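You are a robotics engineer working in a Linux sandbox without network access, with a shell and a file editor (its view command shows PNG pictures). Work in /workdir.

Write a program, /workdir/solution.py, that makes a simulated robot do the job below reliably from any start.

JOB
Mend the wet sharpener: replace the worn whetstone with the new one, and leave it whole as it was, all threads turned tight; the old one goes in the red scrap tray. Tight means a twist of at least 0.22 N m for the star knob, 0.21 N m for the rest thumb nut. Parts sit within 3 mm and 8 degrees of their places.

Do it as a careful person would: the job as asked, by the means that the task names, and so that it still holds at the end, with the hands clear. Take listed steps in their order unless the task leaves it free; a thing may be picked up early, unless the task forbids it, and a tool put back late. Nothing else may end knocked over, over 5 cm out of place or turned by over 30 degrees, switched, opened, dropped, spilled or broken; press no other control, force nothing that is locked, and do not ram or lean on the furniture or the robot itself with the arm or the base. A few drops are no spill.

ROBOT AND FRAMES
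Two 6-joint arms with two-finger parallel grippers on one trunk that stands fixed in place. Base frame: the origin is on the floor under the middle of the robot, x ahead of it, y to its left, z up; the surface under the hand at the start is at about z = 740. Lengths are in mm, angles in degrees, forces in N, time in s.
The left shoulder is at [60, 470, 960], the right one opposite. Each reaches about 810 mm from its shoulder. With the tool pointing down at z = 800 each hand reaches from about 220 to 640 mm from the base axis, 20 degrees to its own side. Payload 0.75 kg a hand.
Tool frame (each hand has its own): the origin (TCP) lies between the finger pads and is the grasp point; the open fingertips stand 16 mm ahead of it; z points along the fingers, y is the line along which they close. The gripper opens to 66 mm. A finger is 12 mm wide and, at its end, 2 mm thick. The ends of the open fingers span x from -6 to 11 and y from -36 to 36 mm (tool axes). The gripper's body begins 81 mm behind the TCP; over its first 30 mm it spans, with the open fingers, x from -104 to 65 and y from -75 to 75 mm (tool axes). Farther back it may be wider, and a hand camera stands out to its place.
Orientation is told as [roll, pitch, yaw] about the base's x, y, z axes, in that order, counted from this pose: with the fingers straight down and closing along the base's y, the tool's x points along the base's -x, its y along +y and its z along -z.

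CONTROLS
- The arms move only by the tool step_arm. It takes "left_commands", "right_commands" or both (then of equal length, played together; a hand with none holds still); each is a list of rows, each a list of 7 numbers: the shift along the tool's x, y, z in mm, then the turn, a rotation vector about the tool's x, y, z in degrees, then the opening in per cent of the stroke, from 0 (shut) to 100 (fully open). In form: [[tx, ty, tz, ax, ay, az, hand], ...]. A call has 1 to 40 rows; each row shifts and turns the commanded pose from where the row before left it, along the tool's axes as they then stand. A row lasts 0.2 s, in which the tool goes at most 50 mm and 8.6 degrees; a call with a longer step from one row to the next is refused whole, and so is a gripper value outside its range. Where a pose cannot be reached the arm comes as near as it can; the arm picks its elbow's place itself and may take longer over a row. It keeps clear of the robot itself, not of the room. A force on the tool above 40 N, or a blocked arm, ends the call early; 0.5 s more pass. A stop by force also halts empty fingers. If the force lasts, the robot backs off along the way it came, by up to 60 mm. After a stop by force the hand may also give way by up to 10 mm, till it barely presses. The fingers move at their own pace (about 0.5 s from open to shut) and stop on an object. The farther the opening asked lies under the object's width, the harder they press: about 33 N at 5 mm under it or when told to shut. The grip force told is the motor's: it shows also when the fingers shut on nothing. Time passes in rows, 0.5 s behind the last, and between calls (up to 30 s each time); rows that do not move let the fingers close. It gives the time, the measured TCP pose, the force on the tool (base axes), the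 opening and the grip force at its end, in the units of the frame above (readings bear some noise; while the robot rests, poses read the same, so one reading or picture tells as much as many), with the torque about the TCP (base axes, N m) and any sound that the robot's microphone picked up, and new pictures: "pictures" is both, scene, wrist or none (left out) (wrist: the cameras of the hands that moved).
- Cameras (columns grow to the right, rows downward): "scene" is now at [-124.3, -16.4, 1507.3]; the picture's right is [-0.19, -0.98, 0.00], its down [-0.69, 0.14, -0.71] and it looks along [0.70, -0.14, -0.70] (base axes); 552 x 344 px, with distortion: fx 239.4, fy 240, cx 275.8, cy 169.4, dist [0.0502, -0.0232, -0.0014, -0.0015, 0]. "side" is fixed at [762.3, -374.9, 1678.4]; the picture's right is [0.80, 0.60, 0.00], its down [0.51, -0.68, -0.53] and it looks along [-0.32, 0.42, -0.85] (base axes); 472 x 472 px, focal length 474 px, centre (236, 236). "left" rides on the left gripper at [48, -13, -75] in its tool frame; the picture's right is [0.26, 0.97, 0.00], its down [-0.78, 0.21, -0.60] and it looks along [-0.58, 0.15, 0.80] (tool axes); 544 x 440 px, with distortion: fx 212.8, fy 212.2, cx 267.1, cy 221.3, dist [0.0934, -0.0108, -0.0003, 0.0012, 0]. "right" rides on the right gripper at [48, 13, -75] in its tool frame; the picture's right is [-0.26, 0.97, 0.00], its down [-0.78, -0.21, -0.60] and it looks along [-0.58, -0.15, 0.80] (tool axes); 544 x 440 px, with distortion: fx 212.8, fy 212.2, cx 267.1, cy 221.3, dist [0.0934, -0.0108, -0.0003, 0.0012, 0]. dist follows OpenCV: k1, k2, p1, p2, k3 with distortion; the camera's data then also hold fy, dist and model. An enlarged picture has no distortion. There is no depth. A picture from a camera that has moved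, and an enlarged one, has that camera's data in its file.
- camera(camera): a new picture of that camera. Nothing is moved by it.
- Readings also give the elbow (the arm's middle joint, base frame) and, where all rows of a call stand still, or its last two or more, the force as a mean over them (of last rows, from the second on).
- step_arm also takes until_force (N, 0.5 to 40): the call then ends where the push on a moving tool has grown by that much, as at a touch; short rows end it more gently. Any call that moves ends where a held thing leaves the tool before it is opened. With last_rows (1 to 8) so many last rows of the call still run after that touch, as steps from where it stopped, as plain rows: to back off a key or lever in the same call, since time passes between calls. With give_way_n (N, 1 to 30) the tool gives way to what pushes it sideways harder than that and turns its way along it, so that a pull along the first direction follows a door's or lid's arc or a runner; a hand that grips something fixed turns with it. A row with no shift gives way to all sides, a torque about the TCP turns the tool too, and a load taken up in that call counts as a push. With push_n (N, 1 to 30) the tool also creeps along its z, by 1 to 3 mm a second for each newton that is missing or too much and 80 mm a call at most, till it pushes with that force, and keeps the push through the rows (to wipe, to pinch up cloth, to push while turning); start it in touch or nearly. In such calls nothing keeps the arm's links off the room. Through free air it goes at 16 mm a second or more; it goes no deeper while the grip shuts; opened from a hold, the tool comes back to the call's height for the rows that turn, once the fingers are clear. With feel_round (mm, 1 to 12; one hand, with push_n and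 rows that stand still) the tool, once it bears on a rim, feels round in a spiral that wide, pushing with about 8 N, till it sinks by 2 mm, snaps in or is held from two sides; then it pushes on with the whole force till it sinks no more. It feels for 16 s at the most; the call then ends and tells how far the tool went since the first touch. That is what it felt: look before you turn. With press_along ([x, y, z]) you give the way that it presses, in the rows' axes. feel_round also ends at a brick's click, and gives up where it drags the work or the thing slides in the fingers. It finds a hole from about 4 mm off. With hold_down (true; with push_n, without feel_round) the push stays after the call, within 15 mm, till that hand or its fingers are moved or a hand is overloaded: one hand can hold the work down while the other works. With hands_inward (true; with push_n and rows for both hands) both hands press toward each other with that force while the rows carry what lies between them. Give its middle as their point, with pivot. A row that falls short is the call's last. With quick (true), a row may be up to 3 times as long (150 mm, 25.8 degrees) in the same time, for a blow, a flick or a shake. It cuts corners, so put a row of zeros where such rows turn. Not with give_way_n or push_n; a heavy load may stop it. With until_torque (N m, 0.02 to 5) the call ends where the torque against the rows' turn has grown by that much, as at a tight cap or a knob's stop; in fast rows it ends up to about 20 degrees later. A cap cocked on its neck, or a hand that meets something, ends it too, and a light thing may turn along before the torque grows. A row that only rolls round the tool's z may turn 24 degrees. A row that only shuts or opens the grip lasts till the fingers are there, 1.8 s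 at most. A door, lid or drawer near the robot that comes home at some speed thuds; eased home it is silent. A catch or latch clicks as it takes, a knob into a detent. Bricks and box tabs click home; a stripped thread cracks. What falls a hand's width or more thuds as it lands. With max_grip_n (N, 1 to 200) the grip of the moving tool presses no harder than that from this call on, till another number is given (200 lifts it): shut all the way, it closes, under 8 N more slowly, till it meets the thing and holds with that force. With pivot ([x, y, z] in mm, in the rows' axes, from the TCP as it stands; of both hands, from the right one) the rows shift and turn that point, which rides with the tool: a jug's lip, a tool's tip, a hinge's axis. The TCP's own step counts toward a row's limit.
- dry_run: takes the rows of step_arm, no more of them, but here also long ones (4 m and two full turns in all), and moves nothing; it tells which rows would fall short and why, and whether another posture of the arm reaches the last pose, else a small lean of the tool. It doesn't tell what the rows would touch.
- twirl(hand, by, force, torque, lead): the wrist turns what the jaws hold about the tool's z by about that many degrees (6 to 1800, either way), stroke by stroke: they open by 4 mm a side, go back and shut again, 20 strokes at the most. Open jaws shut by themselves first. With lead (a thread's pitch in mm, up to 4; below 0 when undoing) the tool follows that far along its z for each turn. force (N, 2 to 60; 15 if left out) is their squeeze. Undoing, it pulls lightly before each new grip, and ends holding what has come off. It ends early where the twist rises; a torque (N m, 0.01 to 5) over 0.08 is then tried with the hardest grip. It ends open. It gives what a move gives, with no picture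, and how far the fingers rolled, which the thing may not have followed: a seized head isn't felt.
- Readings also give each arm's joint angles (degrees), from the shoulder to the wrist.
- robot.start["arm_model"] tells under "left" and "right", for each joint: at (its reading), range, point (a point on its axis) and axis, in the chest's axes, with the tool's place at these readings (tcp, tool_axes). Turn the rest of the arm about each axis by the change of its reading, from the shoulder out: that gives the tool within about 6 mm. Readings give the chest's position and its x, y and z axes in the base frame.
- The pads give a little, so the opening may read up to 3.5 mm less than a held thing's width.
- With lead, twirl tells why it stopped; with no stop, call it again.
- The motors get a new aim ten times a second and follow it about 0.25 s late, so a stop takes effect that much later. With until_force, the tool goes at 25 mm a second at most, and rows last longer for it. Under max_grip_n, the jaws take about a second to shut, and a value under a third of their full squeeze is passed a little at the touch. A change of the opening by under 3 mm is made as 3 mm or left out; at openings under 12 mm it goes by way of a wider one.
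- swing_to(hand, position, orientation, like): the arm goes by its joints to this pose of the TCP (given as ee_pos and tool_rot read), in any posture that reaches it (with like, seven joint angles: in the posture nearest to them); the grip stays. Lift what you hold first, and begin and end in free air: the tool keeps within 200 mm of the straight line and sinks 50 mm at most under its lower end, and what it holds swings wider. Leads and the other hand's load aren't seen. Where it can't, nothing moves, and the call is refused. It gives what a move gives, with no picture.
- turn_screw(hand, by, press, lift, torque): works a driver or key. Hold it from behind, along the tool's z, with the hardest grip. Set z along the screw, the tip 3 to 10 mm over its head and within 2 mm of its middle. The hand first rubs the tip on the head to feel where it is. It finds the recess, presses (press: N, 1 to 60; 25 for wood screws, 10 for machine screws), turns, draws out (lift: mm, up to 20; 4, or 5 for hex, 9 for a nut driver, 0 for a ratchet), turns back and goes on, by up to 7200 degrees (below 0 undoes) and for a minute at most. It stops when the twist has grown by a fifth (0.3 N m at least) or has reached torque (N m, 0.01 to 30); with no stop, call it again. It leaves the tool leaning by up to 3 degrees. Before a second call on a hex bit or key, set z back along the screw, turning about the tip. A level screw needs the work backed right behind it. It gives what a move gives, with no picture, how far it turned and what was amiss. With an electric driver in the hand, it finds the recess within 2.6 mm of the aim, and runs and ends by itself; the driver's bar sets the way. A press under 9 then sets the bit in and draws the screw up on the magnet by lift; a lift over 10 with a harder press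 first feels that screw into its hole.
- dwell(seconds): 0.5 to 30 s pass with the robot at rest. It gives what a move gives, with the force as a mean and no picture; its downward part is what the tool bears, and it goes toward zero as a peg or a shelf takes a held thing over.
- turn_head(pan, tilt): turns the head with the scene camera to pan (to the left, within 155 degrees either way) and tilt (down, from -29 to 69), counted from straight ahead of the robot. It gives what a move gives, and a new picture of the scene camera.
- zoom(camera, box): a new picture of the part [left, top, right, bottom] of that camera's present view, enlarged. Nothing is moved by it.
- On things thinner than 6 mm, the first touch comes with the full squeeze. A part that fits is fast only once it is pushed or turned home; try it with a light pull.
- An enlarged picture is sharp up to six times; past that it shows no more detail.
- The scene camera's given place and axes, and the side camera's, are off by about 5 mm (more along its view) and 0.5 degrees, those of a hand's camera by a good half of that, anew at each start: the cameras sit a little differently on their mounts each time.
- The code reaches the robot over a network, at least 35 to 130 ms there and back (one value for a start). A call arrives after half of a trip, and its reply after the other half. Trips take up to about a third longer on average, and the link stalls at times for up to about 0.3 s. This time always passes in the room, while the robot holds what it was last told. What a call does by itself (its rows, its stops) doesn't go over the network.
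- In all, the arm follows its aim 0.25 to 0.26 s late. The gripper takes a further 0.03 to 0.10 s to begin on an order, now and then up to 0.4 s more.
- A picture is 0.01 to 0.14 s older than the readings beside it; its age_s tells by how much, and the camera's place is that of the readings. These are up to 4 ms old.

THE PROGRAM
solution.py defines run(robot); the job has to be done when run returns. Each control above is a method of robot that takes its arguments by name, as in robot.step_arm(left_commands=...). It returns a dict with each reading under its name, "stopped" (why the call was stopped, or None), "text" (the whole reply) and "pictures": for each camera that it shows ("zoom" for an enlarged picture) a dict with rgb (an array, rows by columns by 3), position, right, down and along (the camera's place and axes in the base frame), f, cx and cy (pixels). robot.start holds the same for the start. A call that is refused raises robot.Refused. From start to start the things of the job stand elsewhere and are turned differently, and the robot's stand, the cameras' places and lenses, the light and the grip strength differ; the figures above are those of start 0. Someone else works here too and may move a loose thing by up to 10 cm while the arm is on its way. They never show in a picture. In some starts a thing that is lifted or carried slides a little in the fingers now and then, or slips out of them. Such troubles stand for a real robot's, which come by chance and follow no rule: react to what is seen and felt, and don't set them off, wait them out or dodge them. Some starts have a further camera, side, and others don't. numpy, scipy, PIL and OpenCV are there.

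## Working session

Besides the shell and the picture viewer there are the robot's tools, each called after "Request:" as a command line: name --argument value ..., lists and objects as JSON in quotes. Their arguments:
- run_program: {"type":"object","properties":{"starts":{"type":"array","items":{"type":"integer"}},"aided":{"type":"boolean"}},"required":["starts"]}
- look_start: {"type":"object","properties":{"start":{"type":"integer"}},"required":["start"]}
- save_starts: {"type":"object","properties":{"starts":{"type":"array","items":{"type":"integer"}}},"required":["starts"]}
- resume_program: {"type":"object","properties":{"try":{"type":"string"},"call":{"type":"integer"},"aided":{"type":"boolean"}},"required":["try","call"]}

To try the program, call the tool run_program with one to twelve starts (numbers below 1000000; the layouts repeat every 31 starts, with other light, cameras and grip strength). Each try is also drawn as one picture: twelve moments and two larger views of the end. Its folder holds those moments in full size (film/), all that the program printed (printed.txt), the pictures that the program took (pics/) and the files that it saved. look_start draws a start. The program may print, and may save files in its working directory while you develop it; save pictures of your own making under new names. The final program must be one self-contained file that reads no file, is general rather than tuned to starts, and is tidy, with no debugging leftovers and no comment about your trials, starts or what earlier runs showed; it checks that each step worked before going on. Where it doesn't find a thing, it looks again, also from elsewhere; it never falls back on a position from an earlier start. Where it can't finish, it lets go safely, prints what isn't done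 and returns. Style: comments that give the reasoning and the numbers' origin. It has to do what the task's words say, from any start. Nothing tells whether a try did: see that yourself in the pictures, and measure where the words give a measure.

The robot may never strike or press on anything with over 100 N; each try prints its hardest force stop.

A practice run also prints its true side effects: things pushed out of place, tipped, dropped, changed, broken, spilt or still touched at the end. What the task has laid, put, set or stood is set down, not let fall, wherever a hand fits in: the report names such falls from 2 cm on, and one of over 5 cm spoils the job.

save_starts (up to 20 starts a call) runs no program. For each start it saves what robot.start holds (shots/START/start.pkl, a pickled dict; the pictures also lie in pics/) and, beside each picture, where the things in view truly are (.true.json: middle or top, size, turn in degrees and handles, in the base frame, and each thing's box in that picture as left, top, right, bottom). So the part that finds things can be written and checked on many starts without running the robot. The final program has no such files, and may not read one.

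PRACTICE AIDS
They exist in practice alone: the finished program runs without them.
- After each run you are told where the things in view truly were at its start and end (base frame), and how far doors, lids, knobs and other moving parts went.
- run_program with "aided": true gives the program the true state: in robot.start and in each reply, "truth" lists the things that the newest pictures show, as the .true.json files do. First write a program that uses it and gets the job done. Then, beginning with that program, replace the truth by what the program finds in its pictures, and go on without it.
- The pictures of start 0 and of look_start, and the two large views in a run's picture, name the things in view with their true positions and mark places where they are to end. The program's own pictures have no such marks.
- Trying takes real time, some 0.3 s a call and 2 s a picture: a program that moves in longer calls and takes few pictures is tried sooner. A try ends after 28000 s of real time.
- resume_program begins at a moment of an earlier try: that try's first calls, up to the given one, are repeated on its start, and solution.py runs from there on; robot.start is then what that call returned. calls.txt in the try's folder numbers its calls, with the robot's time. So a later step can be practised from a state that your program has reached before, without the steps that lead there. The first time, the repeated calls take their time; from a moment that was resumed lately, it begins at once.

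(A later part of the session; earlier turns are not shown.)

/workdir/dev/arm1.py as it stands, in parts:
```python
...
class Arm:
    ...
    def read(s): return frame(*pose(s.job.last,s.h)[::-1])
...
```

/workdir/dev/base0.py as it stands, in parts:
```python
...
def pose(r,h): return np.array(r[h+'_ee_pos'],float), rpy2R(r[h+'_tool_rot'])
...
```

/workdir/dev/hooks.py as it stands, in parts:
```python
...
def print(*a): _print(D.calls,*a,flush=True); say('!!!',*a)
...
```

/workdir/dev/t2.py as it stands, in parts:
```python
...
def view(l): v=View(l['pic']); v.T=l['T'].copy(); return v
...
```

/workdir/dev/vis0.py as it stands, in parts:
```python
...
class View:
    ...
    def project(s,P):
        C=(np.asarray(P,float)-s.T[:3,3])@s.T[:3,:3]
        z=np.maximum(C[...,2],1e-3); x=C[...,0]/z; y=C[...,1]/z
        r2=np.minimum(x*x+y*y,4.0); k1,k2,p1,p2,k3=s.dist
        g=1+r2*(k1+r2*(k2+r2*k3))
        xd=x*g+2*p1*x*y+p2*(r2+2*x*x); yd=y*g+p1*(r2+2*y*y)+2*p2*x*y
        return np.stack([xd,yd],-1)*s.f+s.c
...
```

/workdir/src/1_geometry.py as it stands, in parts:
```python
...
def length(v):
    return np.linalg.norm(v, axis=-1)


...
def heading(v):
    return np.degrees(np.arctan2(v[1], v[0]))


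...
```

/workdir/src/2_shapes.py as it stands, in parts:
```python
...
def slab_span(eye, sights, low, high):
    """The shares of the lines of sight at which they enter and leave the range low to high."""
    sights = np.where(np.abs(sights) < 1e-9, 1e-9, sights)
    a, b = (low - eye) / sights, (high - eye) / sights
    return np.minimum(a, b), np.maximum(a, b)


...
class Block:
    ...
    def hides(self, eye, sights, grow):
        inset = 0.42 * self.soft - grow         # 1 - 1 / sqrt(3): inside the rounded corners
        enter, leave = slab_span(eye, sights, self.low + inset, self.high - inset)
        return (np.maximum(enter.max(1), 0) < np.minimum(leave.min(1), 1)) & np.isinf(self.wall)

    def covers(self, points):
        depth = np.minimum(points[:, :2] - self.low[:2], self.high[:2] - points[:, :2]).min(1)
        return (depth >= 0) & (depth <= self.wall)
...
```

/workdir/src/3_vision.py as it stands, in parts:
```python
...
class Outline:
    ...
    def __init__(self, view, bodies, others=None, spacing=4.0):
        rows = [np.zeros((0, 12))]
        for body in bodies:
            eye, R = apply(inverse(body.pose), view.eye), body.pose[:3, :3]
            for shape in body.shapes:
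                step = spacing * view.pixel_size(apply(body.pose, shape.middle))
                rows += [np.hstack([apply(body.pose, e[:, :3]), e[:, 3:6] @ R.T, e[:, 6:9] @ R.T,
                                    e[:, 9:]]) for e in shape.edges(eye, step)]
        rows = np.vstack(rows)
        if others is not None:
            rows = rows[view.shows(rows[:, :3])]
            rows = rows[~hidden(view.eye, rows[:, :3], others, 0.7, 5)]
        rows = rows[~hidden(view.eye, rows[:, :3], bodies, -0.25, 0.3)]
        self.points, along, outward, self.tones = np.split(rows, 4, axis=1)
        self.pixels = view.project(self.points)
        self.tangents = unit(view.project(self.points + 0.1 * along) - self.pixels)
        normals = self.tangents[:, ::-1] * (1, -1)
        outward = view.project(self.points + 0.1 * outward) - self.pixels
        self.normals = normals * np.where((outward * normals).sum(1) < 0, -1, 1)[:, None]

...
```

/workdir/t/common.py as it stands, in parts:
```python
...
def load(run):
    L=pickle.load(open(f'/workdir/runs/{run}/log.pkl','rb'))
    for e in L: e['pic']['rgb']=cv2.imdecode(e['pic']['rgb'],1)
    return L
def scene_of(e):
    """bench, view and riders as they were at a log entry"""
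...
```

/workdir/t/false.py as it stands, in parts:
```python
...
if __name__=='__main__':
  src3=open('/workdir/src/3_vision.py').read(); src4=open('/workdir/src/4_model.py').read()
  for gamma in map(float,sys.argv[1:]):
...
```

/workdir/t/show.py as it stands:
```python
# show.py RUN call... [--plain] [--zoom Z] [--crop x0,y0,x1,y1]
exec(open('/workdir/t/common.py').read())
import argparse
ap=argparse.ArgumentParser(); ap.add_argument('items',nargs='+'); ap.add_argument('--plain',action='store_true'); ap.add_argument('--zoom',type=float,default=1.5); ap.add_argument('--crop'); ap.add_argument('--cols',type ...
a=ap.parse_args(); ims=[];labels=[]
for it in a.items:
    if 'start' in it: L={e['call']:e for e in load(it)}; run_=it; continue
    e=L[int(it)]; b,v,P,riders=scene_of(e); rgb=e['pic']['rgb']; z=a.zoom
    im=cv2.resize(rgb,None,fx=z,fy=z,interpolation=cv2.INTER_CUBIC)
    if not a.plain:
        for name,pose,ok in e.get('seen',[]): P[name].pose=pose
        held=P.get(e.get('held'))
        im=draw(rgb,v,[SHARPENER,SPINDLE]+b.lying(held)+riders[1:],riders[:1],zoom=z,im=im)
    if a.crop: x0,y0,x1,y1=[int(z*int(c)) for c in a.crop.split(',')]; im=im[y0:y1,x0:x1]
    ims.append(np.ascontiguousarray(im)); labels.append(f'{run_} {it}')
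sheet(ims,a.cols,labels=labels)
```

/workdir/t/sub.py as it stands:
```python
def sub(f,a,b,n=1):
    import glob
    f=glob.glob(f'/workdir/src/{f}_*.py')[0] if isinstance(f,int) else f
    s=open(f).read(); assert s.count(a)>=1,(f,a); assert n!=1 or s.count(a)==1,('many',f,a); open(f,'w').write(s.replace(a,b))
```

View /workdir/v/a.png

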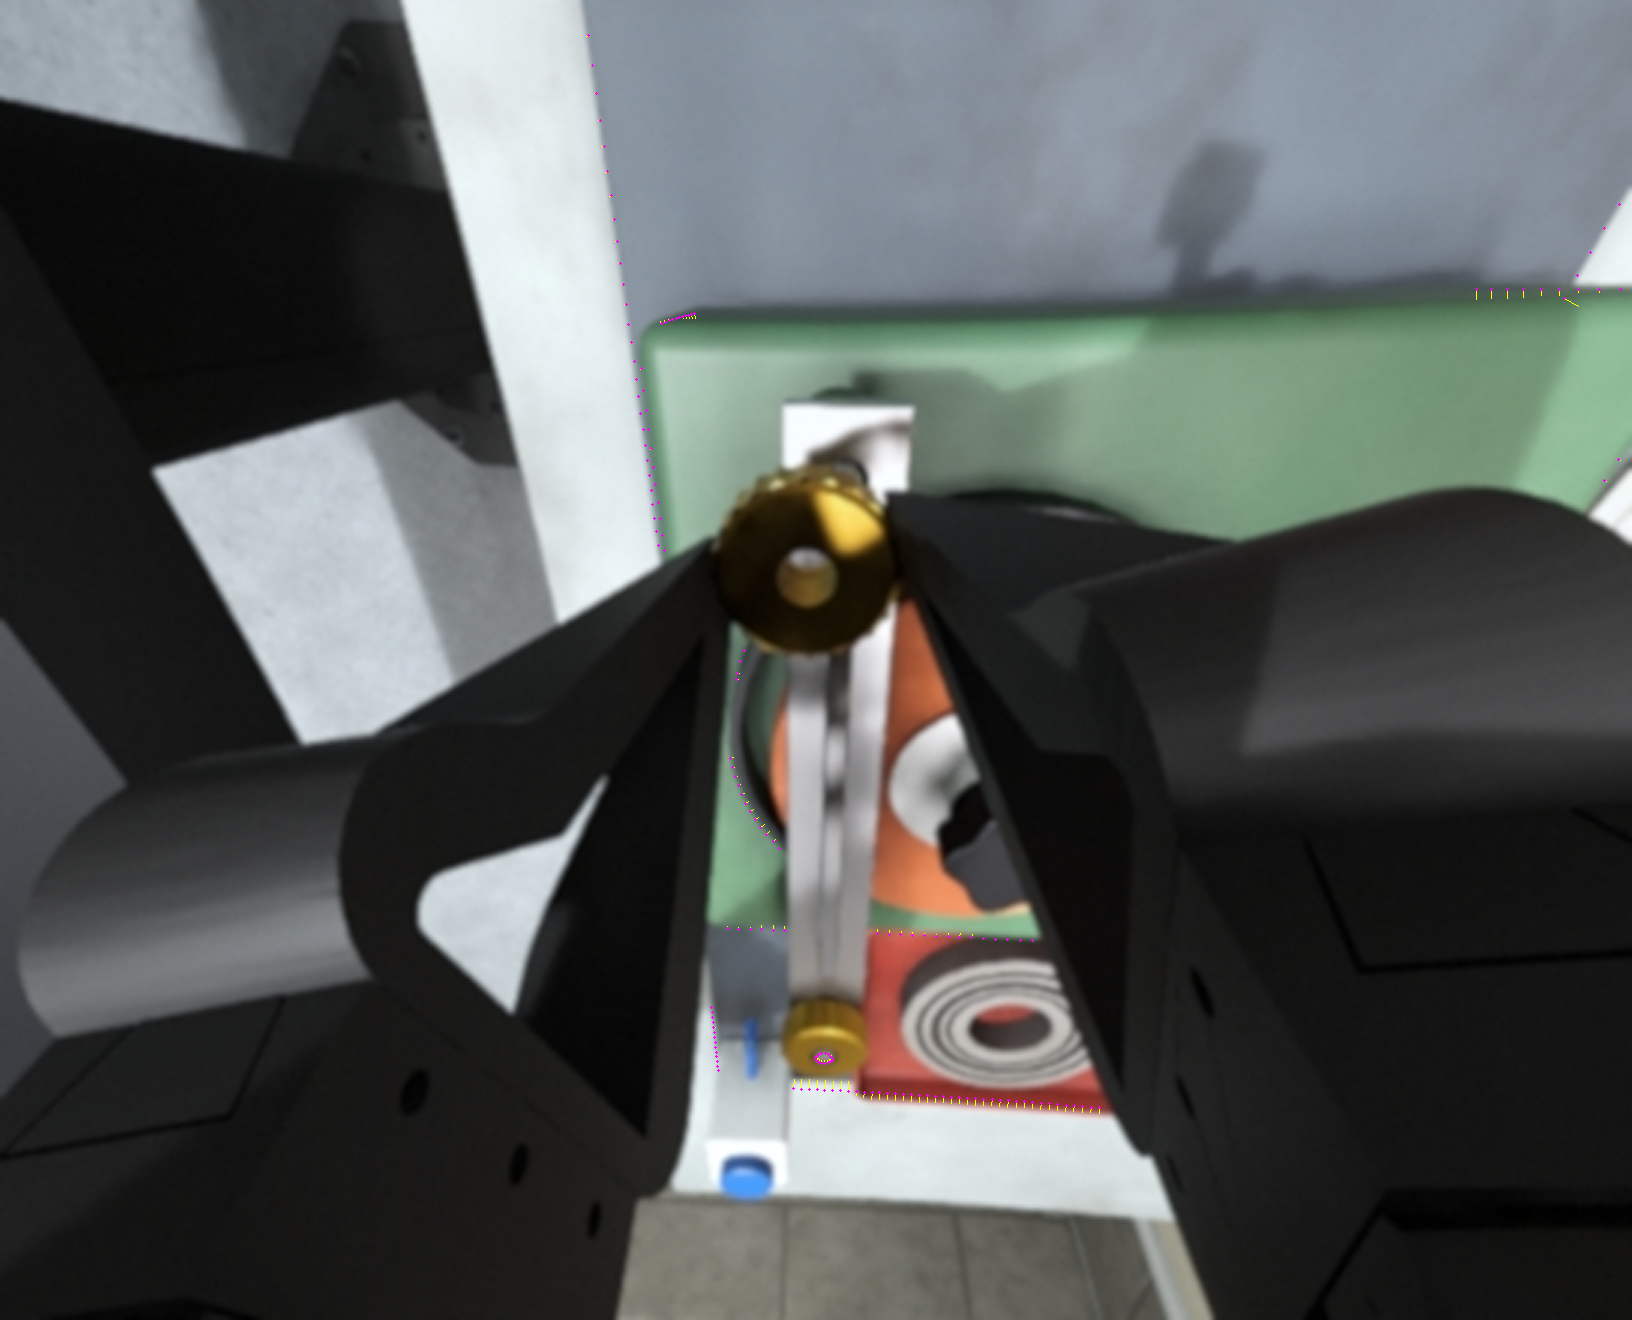

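```bash
cd /workdir && export OMP_NUM_THREADS=1; python - <<'EOF'
exec(open('/workdir/t/common.py').read())
L={e['call']:e for e in load('030_start37')}
e=L[786]; b,v,P,riders=scene_of(e)
print(v.eye, b.tray.pose[:3,3], heading(b.tray.pose[:,0]))
for t in e['truth']: print(t['name'],t.get('centre') and np.array(t['centre'])-e['origin'],t.get('size'),t.get('yaw'))
for p in [(0,-390,0),(0,-368,22),(0,-368,0),(0,-364,22),(-40,-390,0),(100,-390,0),(100,-368,22)]: print(p,(v.project(np.array([p],float))+.5)*3)
EOF
```

```text
[-50.26 131.01 258.37] [  70.34 -269.83    0.01] 89.92293910736196
new whetstone [ 0.  0. 95.] [130.0, 130.0, 20.0] -46.0
stone flange [  0.   0. 112.] [58.0, 57.0, 14.0] -91.0
tool rest [-46.  -1. 122.] [220.0, 26.0, 19.0] -90.0
drip feeder [ -91. -336.   36.] [50.0, 94.0, 73.0] -180.0
star knob [  0.   0. 129.] [35.0, 33.0, 21.0] -108.0
rest thumb nut [-53.  93. 160.] [29.0, 29.0, 16.0] -118.0
rest thumb nut [-47. -95. 129.] [29.0, 29.0, 16.0] -127.0
worn whetstone [  70. -272.   14.] [130.0, 130.0, 20.0] -30.0
red scrap tray None [176.0, 176.0] 90.0
wet sharpener [25.  0. 68.] [240.0, 250.0, 137.0] -90.0
sharpener board [30.  0.  0.] [780.0, 300.0, 24.0] -90.0
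sharpener leaflet [335.  57. 121.] [420.0, 193.0, 265.0] -98.0
green boot sock [ 60. 658.  -9.] None None
red scrap tray [  70. -275.   11.] [185.0, 185.0, 22.0] -90.0
green boot sock [ 60. 786.  -9.] None None
(0, -390, 0) [[ 882.36 1093.05]]
(0, -368, 22) [[ 886.85 1111.61]]
(0, -368, 0) [[ 884.03 1075.95]]
(0, -364, 22) [[ 887.19 1108.41]]
(-40, -390, 0) [[ 827.82 1090.41]]
(100, -390, 0) [[1021.71 1101.78]]
(100, -368, 22) [[1036.14 1121.4 ]]
```

```bash
cd /workdir && export OMP_NUM_THREADS=1; python - <<'EOF'
exec(open('t/sub.py').read())
sub(2,'''        enter, leave = slab_span(eye, sights, self.low + inset, self.high - inset)
        return (np.maximum(enter.max(1), 0) < np.minimum(leave.min(1), 1)) & np.isinf(self.wall)
''','''        enter, leave = slab_span(eye, sights, self.low + inset, self.high - inset)
        enter, leave = np.maximum(enter.max(1), 0), leave.min(1)
        # An open box hides only what lies beyond it.
        return (enter < np.minimum(leave, 1)) & (np.isinf(self.wall) | (leave < 1))
''')
EOF
sed -i 's/^if __name__==.__main__.:/if __name__=="__main__":\n    if len(sys.argv)>2: exec(open(sys.argv[2]).read())/' t/replay2.py
cat > /tmp/thin.py <<'EOF'
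src=open('/workdir/src/3_vision.py').read()
src=src.replace('''        self.points, along, outward, self.tones = np.split''','''        gaps = np.minimum(length(np.diff(view.project(rows[:, :3]), axis=0)) / (0.6 * spacing), 1)
        rows = rows[np.diff(np.floor(np.cumsum(np.r_[1, gaps])), prepend=0)[:len(rows)] > 0]
        self.points, along, outward, self.tones = np.split''')
exec(src)
EOF
(time python t/replay2.py "[[],['tool rest','right thumb nut','left thumb nut','star knob','stone flange']]" > /tmp/r1.txt 2>&1 &) ; time python t/replay2.py "[[],['tool rest','right thumb nut','left thumb nut','star knob','stone flange']]" /tmp/thin.py; sleep 5; cat /tmp/r1.txt
```

```text
[]
   13 1 22 mean [ 0.6   0.04 -0.53] sd [0.55 0.29 0.48] max [1.4 0.6 1.2]
   13 0 11 mean [ 0.47 -0.1  -0.56] sd [0.24 0.25 0.38] max [0.8 0.4 1.1]
   14 1 22 mean [-0.13  0.07 -0.61] sd [0.4  0.28 0.49] max [1.  0.5 1.6]
   14 0 57 mean [ 0.05 -0.07 -0.24] sd [0.28 0.37 0.72] max [0.7 1.  2.9]
   15 1 28 mean [-0.21 -1.09  0.57] sd [0.34 1.84 0.72] max [1.  4.5 2. ]
   15 0 11 mean [0.06 0.1  0.65] sd [0.23 0.6  0.68] max [0.4 1.2 1.5]
   16 1 25 mean [-0.36 -0.59  0.18] sd [0.53 0.39 0.67] max [1.6 1.5 1.5]
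   16 0 47 mean [ 0.24 -0.2  -0.72] sd [0.16 0.13 0.43] max [0.5 0.4 1.6]
   17 1 58 mean [-0.51  0.52 -0.13] sd [0.53 0.78 0.67] max [1.5 2.6 1.5]
   17 0 30 mean [ 0.13  0.17 -0.52] sd [0.16 0.16 0.46] max [0.4 0.4 1.6]
   18 1 23 mean [-0.14 -0.12 -0.32] sd [0.53 0.38 0.81] max [1.  0.9 2. ]
   18 0 10 mean [-0.12 -0.09 -0.6 ] sd [0.63 0.49 0.92] max [1.  0.8 2.6]
['tool rest', 'right thumb nut', 'left thumb nut', 'star knob', 'stone flange']
   13 1 22 mean [ 0.6   0.04 -0.53] sd [0.55 0.29 0.48] max [1.4 0.6 1.2]
   13 0 11 mean [ 0.47 -0.1  -0.56] sd [0.24 0.25 0.38] max [0.8 0.4 1.1]
   14 1 22 mean [-0.14  0.04 -0.57] sd [0.39 0.26 0.48] max [0.9 0.4 1.6]
   14 0 57 mean [ 0.06 -0.07 -0.27] sd [0.28 0.35 0.72] max [0.7 1.  2.6]
   15 1 28 mean [-0.08 -1.12  0.68] sd [0.33 1.86 0.73] max [0.8 4.5 2.1]
   15 0 11 mean [0.14 0.09 0.61] sd [0.23 0.58 0.68] max [0.5 1.2 1.5]
   16 1 25 mean [-0.34 -0.51  0.05] sd [0.5 0.5 0.9] max [1.3 1.6 1.8]
   16 0 47 mean [ 0.23 -0.17 -0.55] sd [0.18 0.13 0.65] max [0.5 0.4 2.8]
   17 1 58 mean [-0.09  0.67  0.21] sd [0.36 0.97 0.65] max [0.9 3.2 2.2]
   17 0 30 mean [ 0.16  0.18 -0.32] sd [0.15 0.18 0.55] max [0.5 0.5 1.4]
   18 1 23 mean [ 0.06 -0.07 -0.34] sd [0.51 0.44 0.55] max [1.1 1.  1.4]
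   18 0 10 mean [-0.08 -0.08 -0.55] sd [0.63 0.51 0.93] max [0.9 0.9 2.4]
[]
   13 1 22 mean [ 0.61  0.04 -0.53] sd [0.54 0.29 0.48] max [1.4 0.6 1.2]
   13 0 11 mean [ 0.47 -0.1  -0.56] sd [0.24 0.25 0.39] max [0.8 0.4 1.1]
   14 1 22 mean [-0.12  0.07 -0.62] sd [0.39 0.28 0.5 ] max [1.  0.5 1.7]
   14 0 57 mean [ 0.05 -0.08 -0.24] sd [0.28 0.4  0.71] max [0.7 1.1 2.8]
   15 1 28 mean [-0.21 -1.08  0.56] sd [0.34 1.83 0.73] max [1.  4.5 2. ]
   15 0 11 mean [0.06 0.04 0.42] sd [0.22 0.67 0.6 ] max [0.4 1.2 1.2]
   16 1 25 mean [-0.35 -0.62  0.19] sd [0.51 0.37 0.65] max [1.6 1.4 1.5]
   16 0 47 mean [ 0.26 -0.24 -0.77] sd [0.17 0.14 0.43] max [0.5 0.5 1.6]
   17 1 58 mean [-0.45  0.47 -0.13] sd [0.47 0.72 0.62] max [1.4 2.4 1.5]
   17 0 30 mean [ 0.14  0.18 -0.5 ] sd [0.17 0.18 0.44] max [0.4 0.5 1.6]
   18 1 23 mean [-0.14 -0.12 -0.33] sd [0.54 0.39 0.84] max [1.  0.9 2. ]
   18 0 10 mean [-0.11 -0.1  -0.75] sd [0.63 0.47 0.87] max [1.  0.8 2.6]
['tool rest', 'right thumb nut', 'left thumb nut', 'star knob', 'stone flange']
   13 1 22 mean [ 0.61  0.04 -0.53] sd [0.54 0.29 0.48] max [1.4 0.6 1.2]
   13 0 11 mean [ 0.47 -0.1  -0.56] sd [0.24 0.25 0.39] max [0.8 0.4 1.1]
   14 1 22 mean [-0.13  0.04 -0.57] sd [0.38 0.26 0.48] max [0.9 0.4 1.6]
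   14 0 57 mean [ 0.06 -0.08 -0.27] sd [0.28 0.37 0.73] max [0.8 1.  2.7]
   15 1 28 mean [-0.07 -1.11  0.67] sd [0.33 1.86 0.73] max [0.8 4.5 2.1]
   15 0 11 mean [0.14 0.1  0.45] sd [0.22 0.58 0.58] max [0.5 1.2 1.3]
   16 1 25 mean [-0.34 -0.54  0.06] sd [0.47 0.47 0.89] max [1.3 1.5 1.8]
   16 0 47 mean [ 0.25 -0.21 -0.59] sd [0.19 0.14 0.67] max [0.5 0.5 3.2]
   17 1 58 mean [-0.07  0.59  0.2 ] sd [0.35 0.96 0.6 ] max [0.9 3.1 2.2]
   17 0 30 mean [ 0.16  0.18 -0.33] sd [0.16 0.19 0.53] max [0.5 0.5 1.4]
   18 1 23 mean [ 0.06 -0.08 -0.35] sd [0.53 0.44 0.54] max [1.1 1.  1.5]
   18 0 10 mean [-0.07 -0.1  -0.62] sd [0.62 0.48 0.89] max [1.  0.9 2.4]
real	2m1.877s
user	1m58.152s
sys	0m2.787s

real	2m4.859s
user	2m0.725s
sys	0m2.769s
```

```bash
cd /workdir && sed -i 's/seated/untouched/g' src/*.py t/*.py dev/*.py && for r in runs/030_*; do echo $r; awk '/===== 15/{f=1} /===== 16/{f=0} f' $r/dbg.txt | grep "held\|seen\|took" | cut -c1-170; done
```

```text
runs/030_start32
runs/030_start33
 604   seen tool rest 0.94 215 [ -43.78 -276.42    0.06] err [0.4 0.6 0.8] yaw -0.3/0.0 tilt 0.9/0
 611   seen tool rest 0.92 251 [ -43.85 -276.34   -0.2 ] err [0.2 0.7 0.5] yaw -0.2/0.0 tilt 0.2/0
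 614   took tool rest 5.2 32.5 [-6.53 -0.   25.1 ]
 618   held tool rest 0.83 110 [ 0.02 -0.09  0.17  0.03 -0.26 -0.24]  err [-0.2 -0.1  0.3] yaw 0.2/0.0 tilt 0.4/0
 620   held tool rest 0.88 117 [-0.07  0.1   0.    0.05 -0.2  -0.13]  err [-0.7  0.6  0.4] yaw 0.1/0.0 tilt 0.1/1
 637   seen tool rest 0.93 198 [-46.77   0.38 112.5 ] err [0.3 0.4 0.2] yaw -0.2/0.0 tilt 0.6/0
runs/030_start36
 601   seen tool rest 0.97 231 [ -43.43 -274.66    0.26] err [-0.5  0.4  1. ] yaw -0.1/0.0 tilt 0.2/0
 605   seen tool rest 0.98 272 [ -43.54 -274.66   -0.2 ] err [-0.6  0.3  0.6] yaw -0.1/0.0 tilt 0.1/0
 608   took tool rest 5.3 33.1 [-7.09 -0.   25.17]
 612   held tool rest 0.82 142 [-0.02 -0.04  0.11  0.14 -0.16  0.  ]  err [-0.3  0.5  0.3] yaw 0.2/0.0 tilt 0.3/0
 614   held tool rest 0.84 146 [-0.    0.02 -0.02  0.15  0.04 -0.03]  err [-0.2  0.2 -0.6] yaw 0.2/0.0 tilt 0.4/0
 631   seen tool rest 0.97 230 [-46.92  -0.16 112.25] err [ 0.1 -0.2  0. ] yaw 0.1/0.0 tilt 0.3/0
runs/030_start37
 598   seen tool rest 0.93 235 [ -48.49 -274.83    0.28] err [-0.3  0.2  1. ] yaw 0.1/0.0 tilt 1.0/0
 602   seen tool rest 0.93 262 [ -48.44 -275.25    0.26] err [-0.4 -0.2  1. ] yaw 0.1/0.0 tilt 0.5/0
 605   took tool rest 5.2 33.0 [-7.47 -0.   25.17]
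 609   held tool rest 0.83 158 [ 0.01  0.03  0.08 -0.2   0.08 -0.15]  err [0.1 0.3 0.9] yaw 0.1/0.0 tilt 0.0/0
 611   held tool rest 0.84 160 [ 0.    0.02 -0.08  0.08  0.14  0.02]  err [ 0.1 -0.1  1. ] yaw 0.0/0.0 tilt 0.2/0
 628   seen tool rest 0.88 206 [-46.26  -0.05 113.03] err [-0.2  1.   0.8] yaw -0.1/0.0 tilt 0.6/0
runs/030_start41
 600   seen tool rest 0.88 204 [ -44.   -275.46    0.57] err [-0.1  0.6  1.3] yaw 0.1/0.0 tilt 0.4/0
 604   seen tool rest 0.93 249 [ -43.91 -275.42    0.21] err [0.2 0.6 1. ] yaw 0.1/0.0 tilt 0.4/0
 608   took tool rest 5.4 33.2 [-7.14  0.   24.32]
 612   held tool rest 0.83 151 [ 0.39  0.05  0.77 -0.29  0.68 -0.54]  err [ 0.6 -0.4  0.9] yaw 0.3/0.0 tilt 0.6/0
 614   held tool rest 0.9 161 [-0.01  0.05 -0.1   0.19  0.16 -0.03]  err [0.4 0.2 0.8] yaw -0.1/0.0 tilt 0.3/0
 636   seen tool rest 0.93 208 [-46.14   0.57 113.19] err [-0.1 -0.4  0.9] yaw 0.0/0.0 tilt 0.4/0
runs/030_start43
 567   seen tool rest 0.92 224 [ -46.53 -274.64    0.29] err [-0.4  0.4  1. ] yaw -0.4/0.0 tilt 0.8/0
 571   seen tool rest 0.89 262 [ -46.47 -274.55    0.35] err [-0.4  0.5  1.1] yaw -0.4/0.0 tilt 0.4/0
 574   took tool rest 5.2 33.3 [-6.72 -0.   25.57]
 578   held tool rest 0.87 128 [-0.03  0.    0.12  0.1  -0.11 -0.16]  err [-0.3 -0.4  0.4] yaw 0.2/0.0 tilt 0.4/0
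 580   held tool rest 0.86 126 [-0.04  0.05 -0.01  0.03 -0.14 -0.06]  err [-0.6  0.   0.4] yaw -0.0/0.0 tilt 0.1/0
 597   seen tool rest 0.9 208 [-47.24   0.36 112.31] err [-0.2  0.4  0.1] yaw -0.4/0.0 tilt 0.2/0
runs/030_start44
 589   seen tool rest 0.92 122 [ -61.11 -247.83   -0.1 ] err [-0.8  1.3  0.6] yaw 0.8/1.0 tilt 1.7/0
 591   seen tool rest 0.83 201 [ -60.41 -251.03    0.06] err [-0.4 -2.1  0.8] yaw 0.8/1.0 tilt 0.6/0
 595   seen tool rest 0.9 240 [ -60.15 -251.74   -0.22] err [-0.1 -2.8  0.5] yaw 0.8/1.0 tilt 0.5/0
 598   took tool rest 5.3 32.9 [-7.29 -0.   25.14]
 602   held tool rest 0.77 114 [-0.    0.14  0.49 -0.16 -0.59 -0.12]  err [-0.9 -4.6  1.3] yaw 0.1/0.0 tilt 0.7/0 BAD
 604   held tool rest 0.79 116 [ 0.    0.08 -0.01  0.08 -0.23 -0.11]  err [-0.  -4.2  1.8] yaw 0.2/0.0 tilt 0.0/1 BAD
 617   held tool rest 0.78 115 [-0.   -0.09 -0.01  0.16 -0.33  0.17]  err [-0.7 -3.9  2.1] yaw -0.3/0.0 tilt 0.2/0 BAD
 627   held tool rest 0.78 117 [-0.   -0.01 -0.   -0.09  0.05  0.08]  err [-0.1 -3.9  1.8] yaw -0.1/0.0 tilt 0.4/0 BAD
 639   held tool rest 0.78 115 [-0.    0.03  0.05 -0.03 -0.12 -0.12]  err [-0.5 -4.3  1.5] yaw 0.1/0.0 tilt 0.5/0 BAD
 654   held tool rest 0.8 119 [ 0.    0.   -0.02  0.04  0.1   0.02]  err [-0.2 -3.8  1.2] yaw -0.0/0.0 tilt 0.3/0
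 661   held tool rest 0.77 115 [-0.    0.01 -0.04 -0.01 -0.08  0.06]  err [-0.1 -4.1  1.7] yaw -0.0/0.0 tilt 0.4/0 BAD
 673   held tool rest 0.82 122 [ 0.   -0.    0.05 -0.1   0.19 -0.06]  err [-0.6 -3.9  1.1] yaw 0.0/0.0 tilt 0.3/0 BAD
 689   seen tool rest 0.93 207 [-46.09   0.72 113.12] err [-0.  -0.3  0.9] yaw 0.0/0.0 tilt 0.3/0
runs/030_start45
 644   seen tool rest 0.94 225 [ -41.34 -273.76    0.13] err [0.6 1.3 0.9] yaw -0.1/0.0 tilt 0.4/0
 648   seen tool rest 0.98 278 [ -41.82 -273.96   -0.2 ] err [0.1 1.  0.5] yaw -0.1/0.0 tilt 0.2/0
 654   took tool rest 5.4 32.6 [-7.59  0.   26.04]
 658   held tool rest 0.81 122 [ 0.17 -0.22  0.    0.17 -0.15 -0.23]  err [-0.4 -0.1 -0.2] yaw -0.4/0.0 tilt 0.5/0
 661   held tool rest 0.85 128 [-0.08  0.09 -0.05  0.13 -0.16 -0.1 ]  err [-0.7  0.2  0.1] yaw 0.1/0.0 tilt 0.4/0
 681   seen tool rest 0.88 198 [-46.86   0.33 112.87] err [0.1 0.4 0.6] yaw -0.2/0.0 tilt 0.5/0
runs/030_start47
 574   seen tool rest 0.99 244 [-44.97 273.96   0.34] err [-1.7 -2.   1.1] yaw 0.3/0.0 tilt 1.3/0
 579   seen tool rest 0.93 265 [-44.8  273.82   0.36] err [-1.6 -2.2  1.1] yaw 0.3/0.0 tilt 1.0/0
 582   took tool rest 5.2 33.4 [-6.76  0.   25.32]
 586   held tool rest 0.79 148 [-0.07  0.01  0.05  0.01  0.34  0.13]  err [-0.1 -1.5 -1. ] yaw -0.2/0.0 tilt 0.5/0
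 589   held tool rest 0.8 151 [-0.09 -0.04 -0.06 -0.25 -0.18  0.1 ]  err [-0.7 -1.3 -0.7] yaw 0.0/0.0 tilt 0.1/1
 605   seen tool rest 0.92 215 [-46.79  -0.14 112.52] err [ 0.3 -1.3  0.3] yaw 0.4/0.0 tilt 1.2/0
runs/030_start49
 593   seen tool rest 0.97 248 [-41.3  276.11   0.2 ] err [0.8 1.1 1. ] yaw 0.3/0.0 tilt 0.7/0
 597   seen tool rest 0.9 253 [-41.68 276.07   0.23] err [0.3 1.1 1. ] yaw 0.3/0.0 tilt 0.2/0
 600   took tool rest 5.3 32.5 [-7.68  0.   24.9 ]
 604   held tool rest 0.77 121 [ 0.09 -0.03  0.13 -0.05 -0.25  0.2 ]  err [-0.2 -0.   0.2] yaw -0.0/0.0 tilt 0.2/0
 606   held tool rest 0.85 137 [-0.08 -0.02 -0.05  0.11 -0.29  0.07]  err [-0.4 -0.8  0.3] yaw -0.2/0.0 tilt 0.5/0
 624   seen tool rest 0.8 181 [-47.14   0.02 112.32] err [-0.1 -0.1  0.1] yaw 0.2/0.0 tilt 0.8/0
runs/030_start51
 544   seen tool rest 0.98 256 [-42.51 274.72  -0.01] err [-0.4 -0.3  0.7] yaw -0.1/0.0 tilt 0.8/0
 548   seen tool rest 0.91 271 [-42.64 274.8    0.11] err [-0.7 -0.2  0.9] yaw -0.1/0.0 tilt 0.2/0
 552   took tool rest 5.3 33.0 [-7.13  0.   25.2 ]
 556   held tool rest 0.72 140 [ 0.11  0.05 -0.08 -0.36  0.18  0.16]  err [ 0.2 -0.4  0.1] yaw -0.1/0.0 tilt 0.5/0
 559   held tool rest 0.78 153 [ 0.04  0.1  -0.19 -0.53  0.14 -0.07]  err [-0.6 -0.9 -0.2] yaw 0.1/0.0 tilt 0.6/1
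 574   seen tool rest 0.93 228 [-46.81  -0.58 113.26] err [ 0.3 -0.7  1. ] yaw 0.4/0.0 tilt 1.1/0
runs/030_start52
 575   seen tool rest 0.98 236 [ -42.87 -272.79    0.06] err [0.3 0.2 0.8] yaw -0.0/0.0 tilt 0.8/0
 580   seen tool rest 0.96 262 [ -43.18 -273.74    0.45] err [-0.2 -0.7  1.2] yaw -0.0/0.0 tilt 0.1/0
 583   took tool rest 5.2 33.2 [-6.95 -0.   25.5 ]
 587   held tool rest 0.86 152 [ 0.19  0.02  0.22 -0.08 -0.15 -0.05]  err [-0.1  0.2 -0.6] yaw 0.5/0.0 tilt 0.2/0
 589   held tool rest 0.89 159 [-0.01  0.02  0.06 -0.05 -0.01 -0.01]  err [-0.3  0.6 -0.5] yaw -0.2/0.0 tilt 0.1/0
 605   seen tool rest 0.97 214 [-47.61   0.2  111.25] err [ 0.4  1.2 -1. ] yaw 0.0/0.0 tilt 0.4/0
```

```bash
cd /workdir && export OMP_NUM_THREADS=1; python t/show.py 030_start44 591 595 604 030_start41 614 --cols 2
```

```text
(no output)
```

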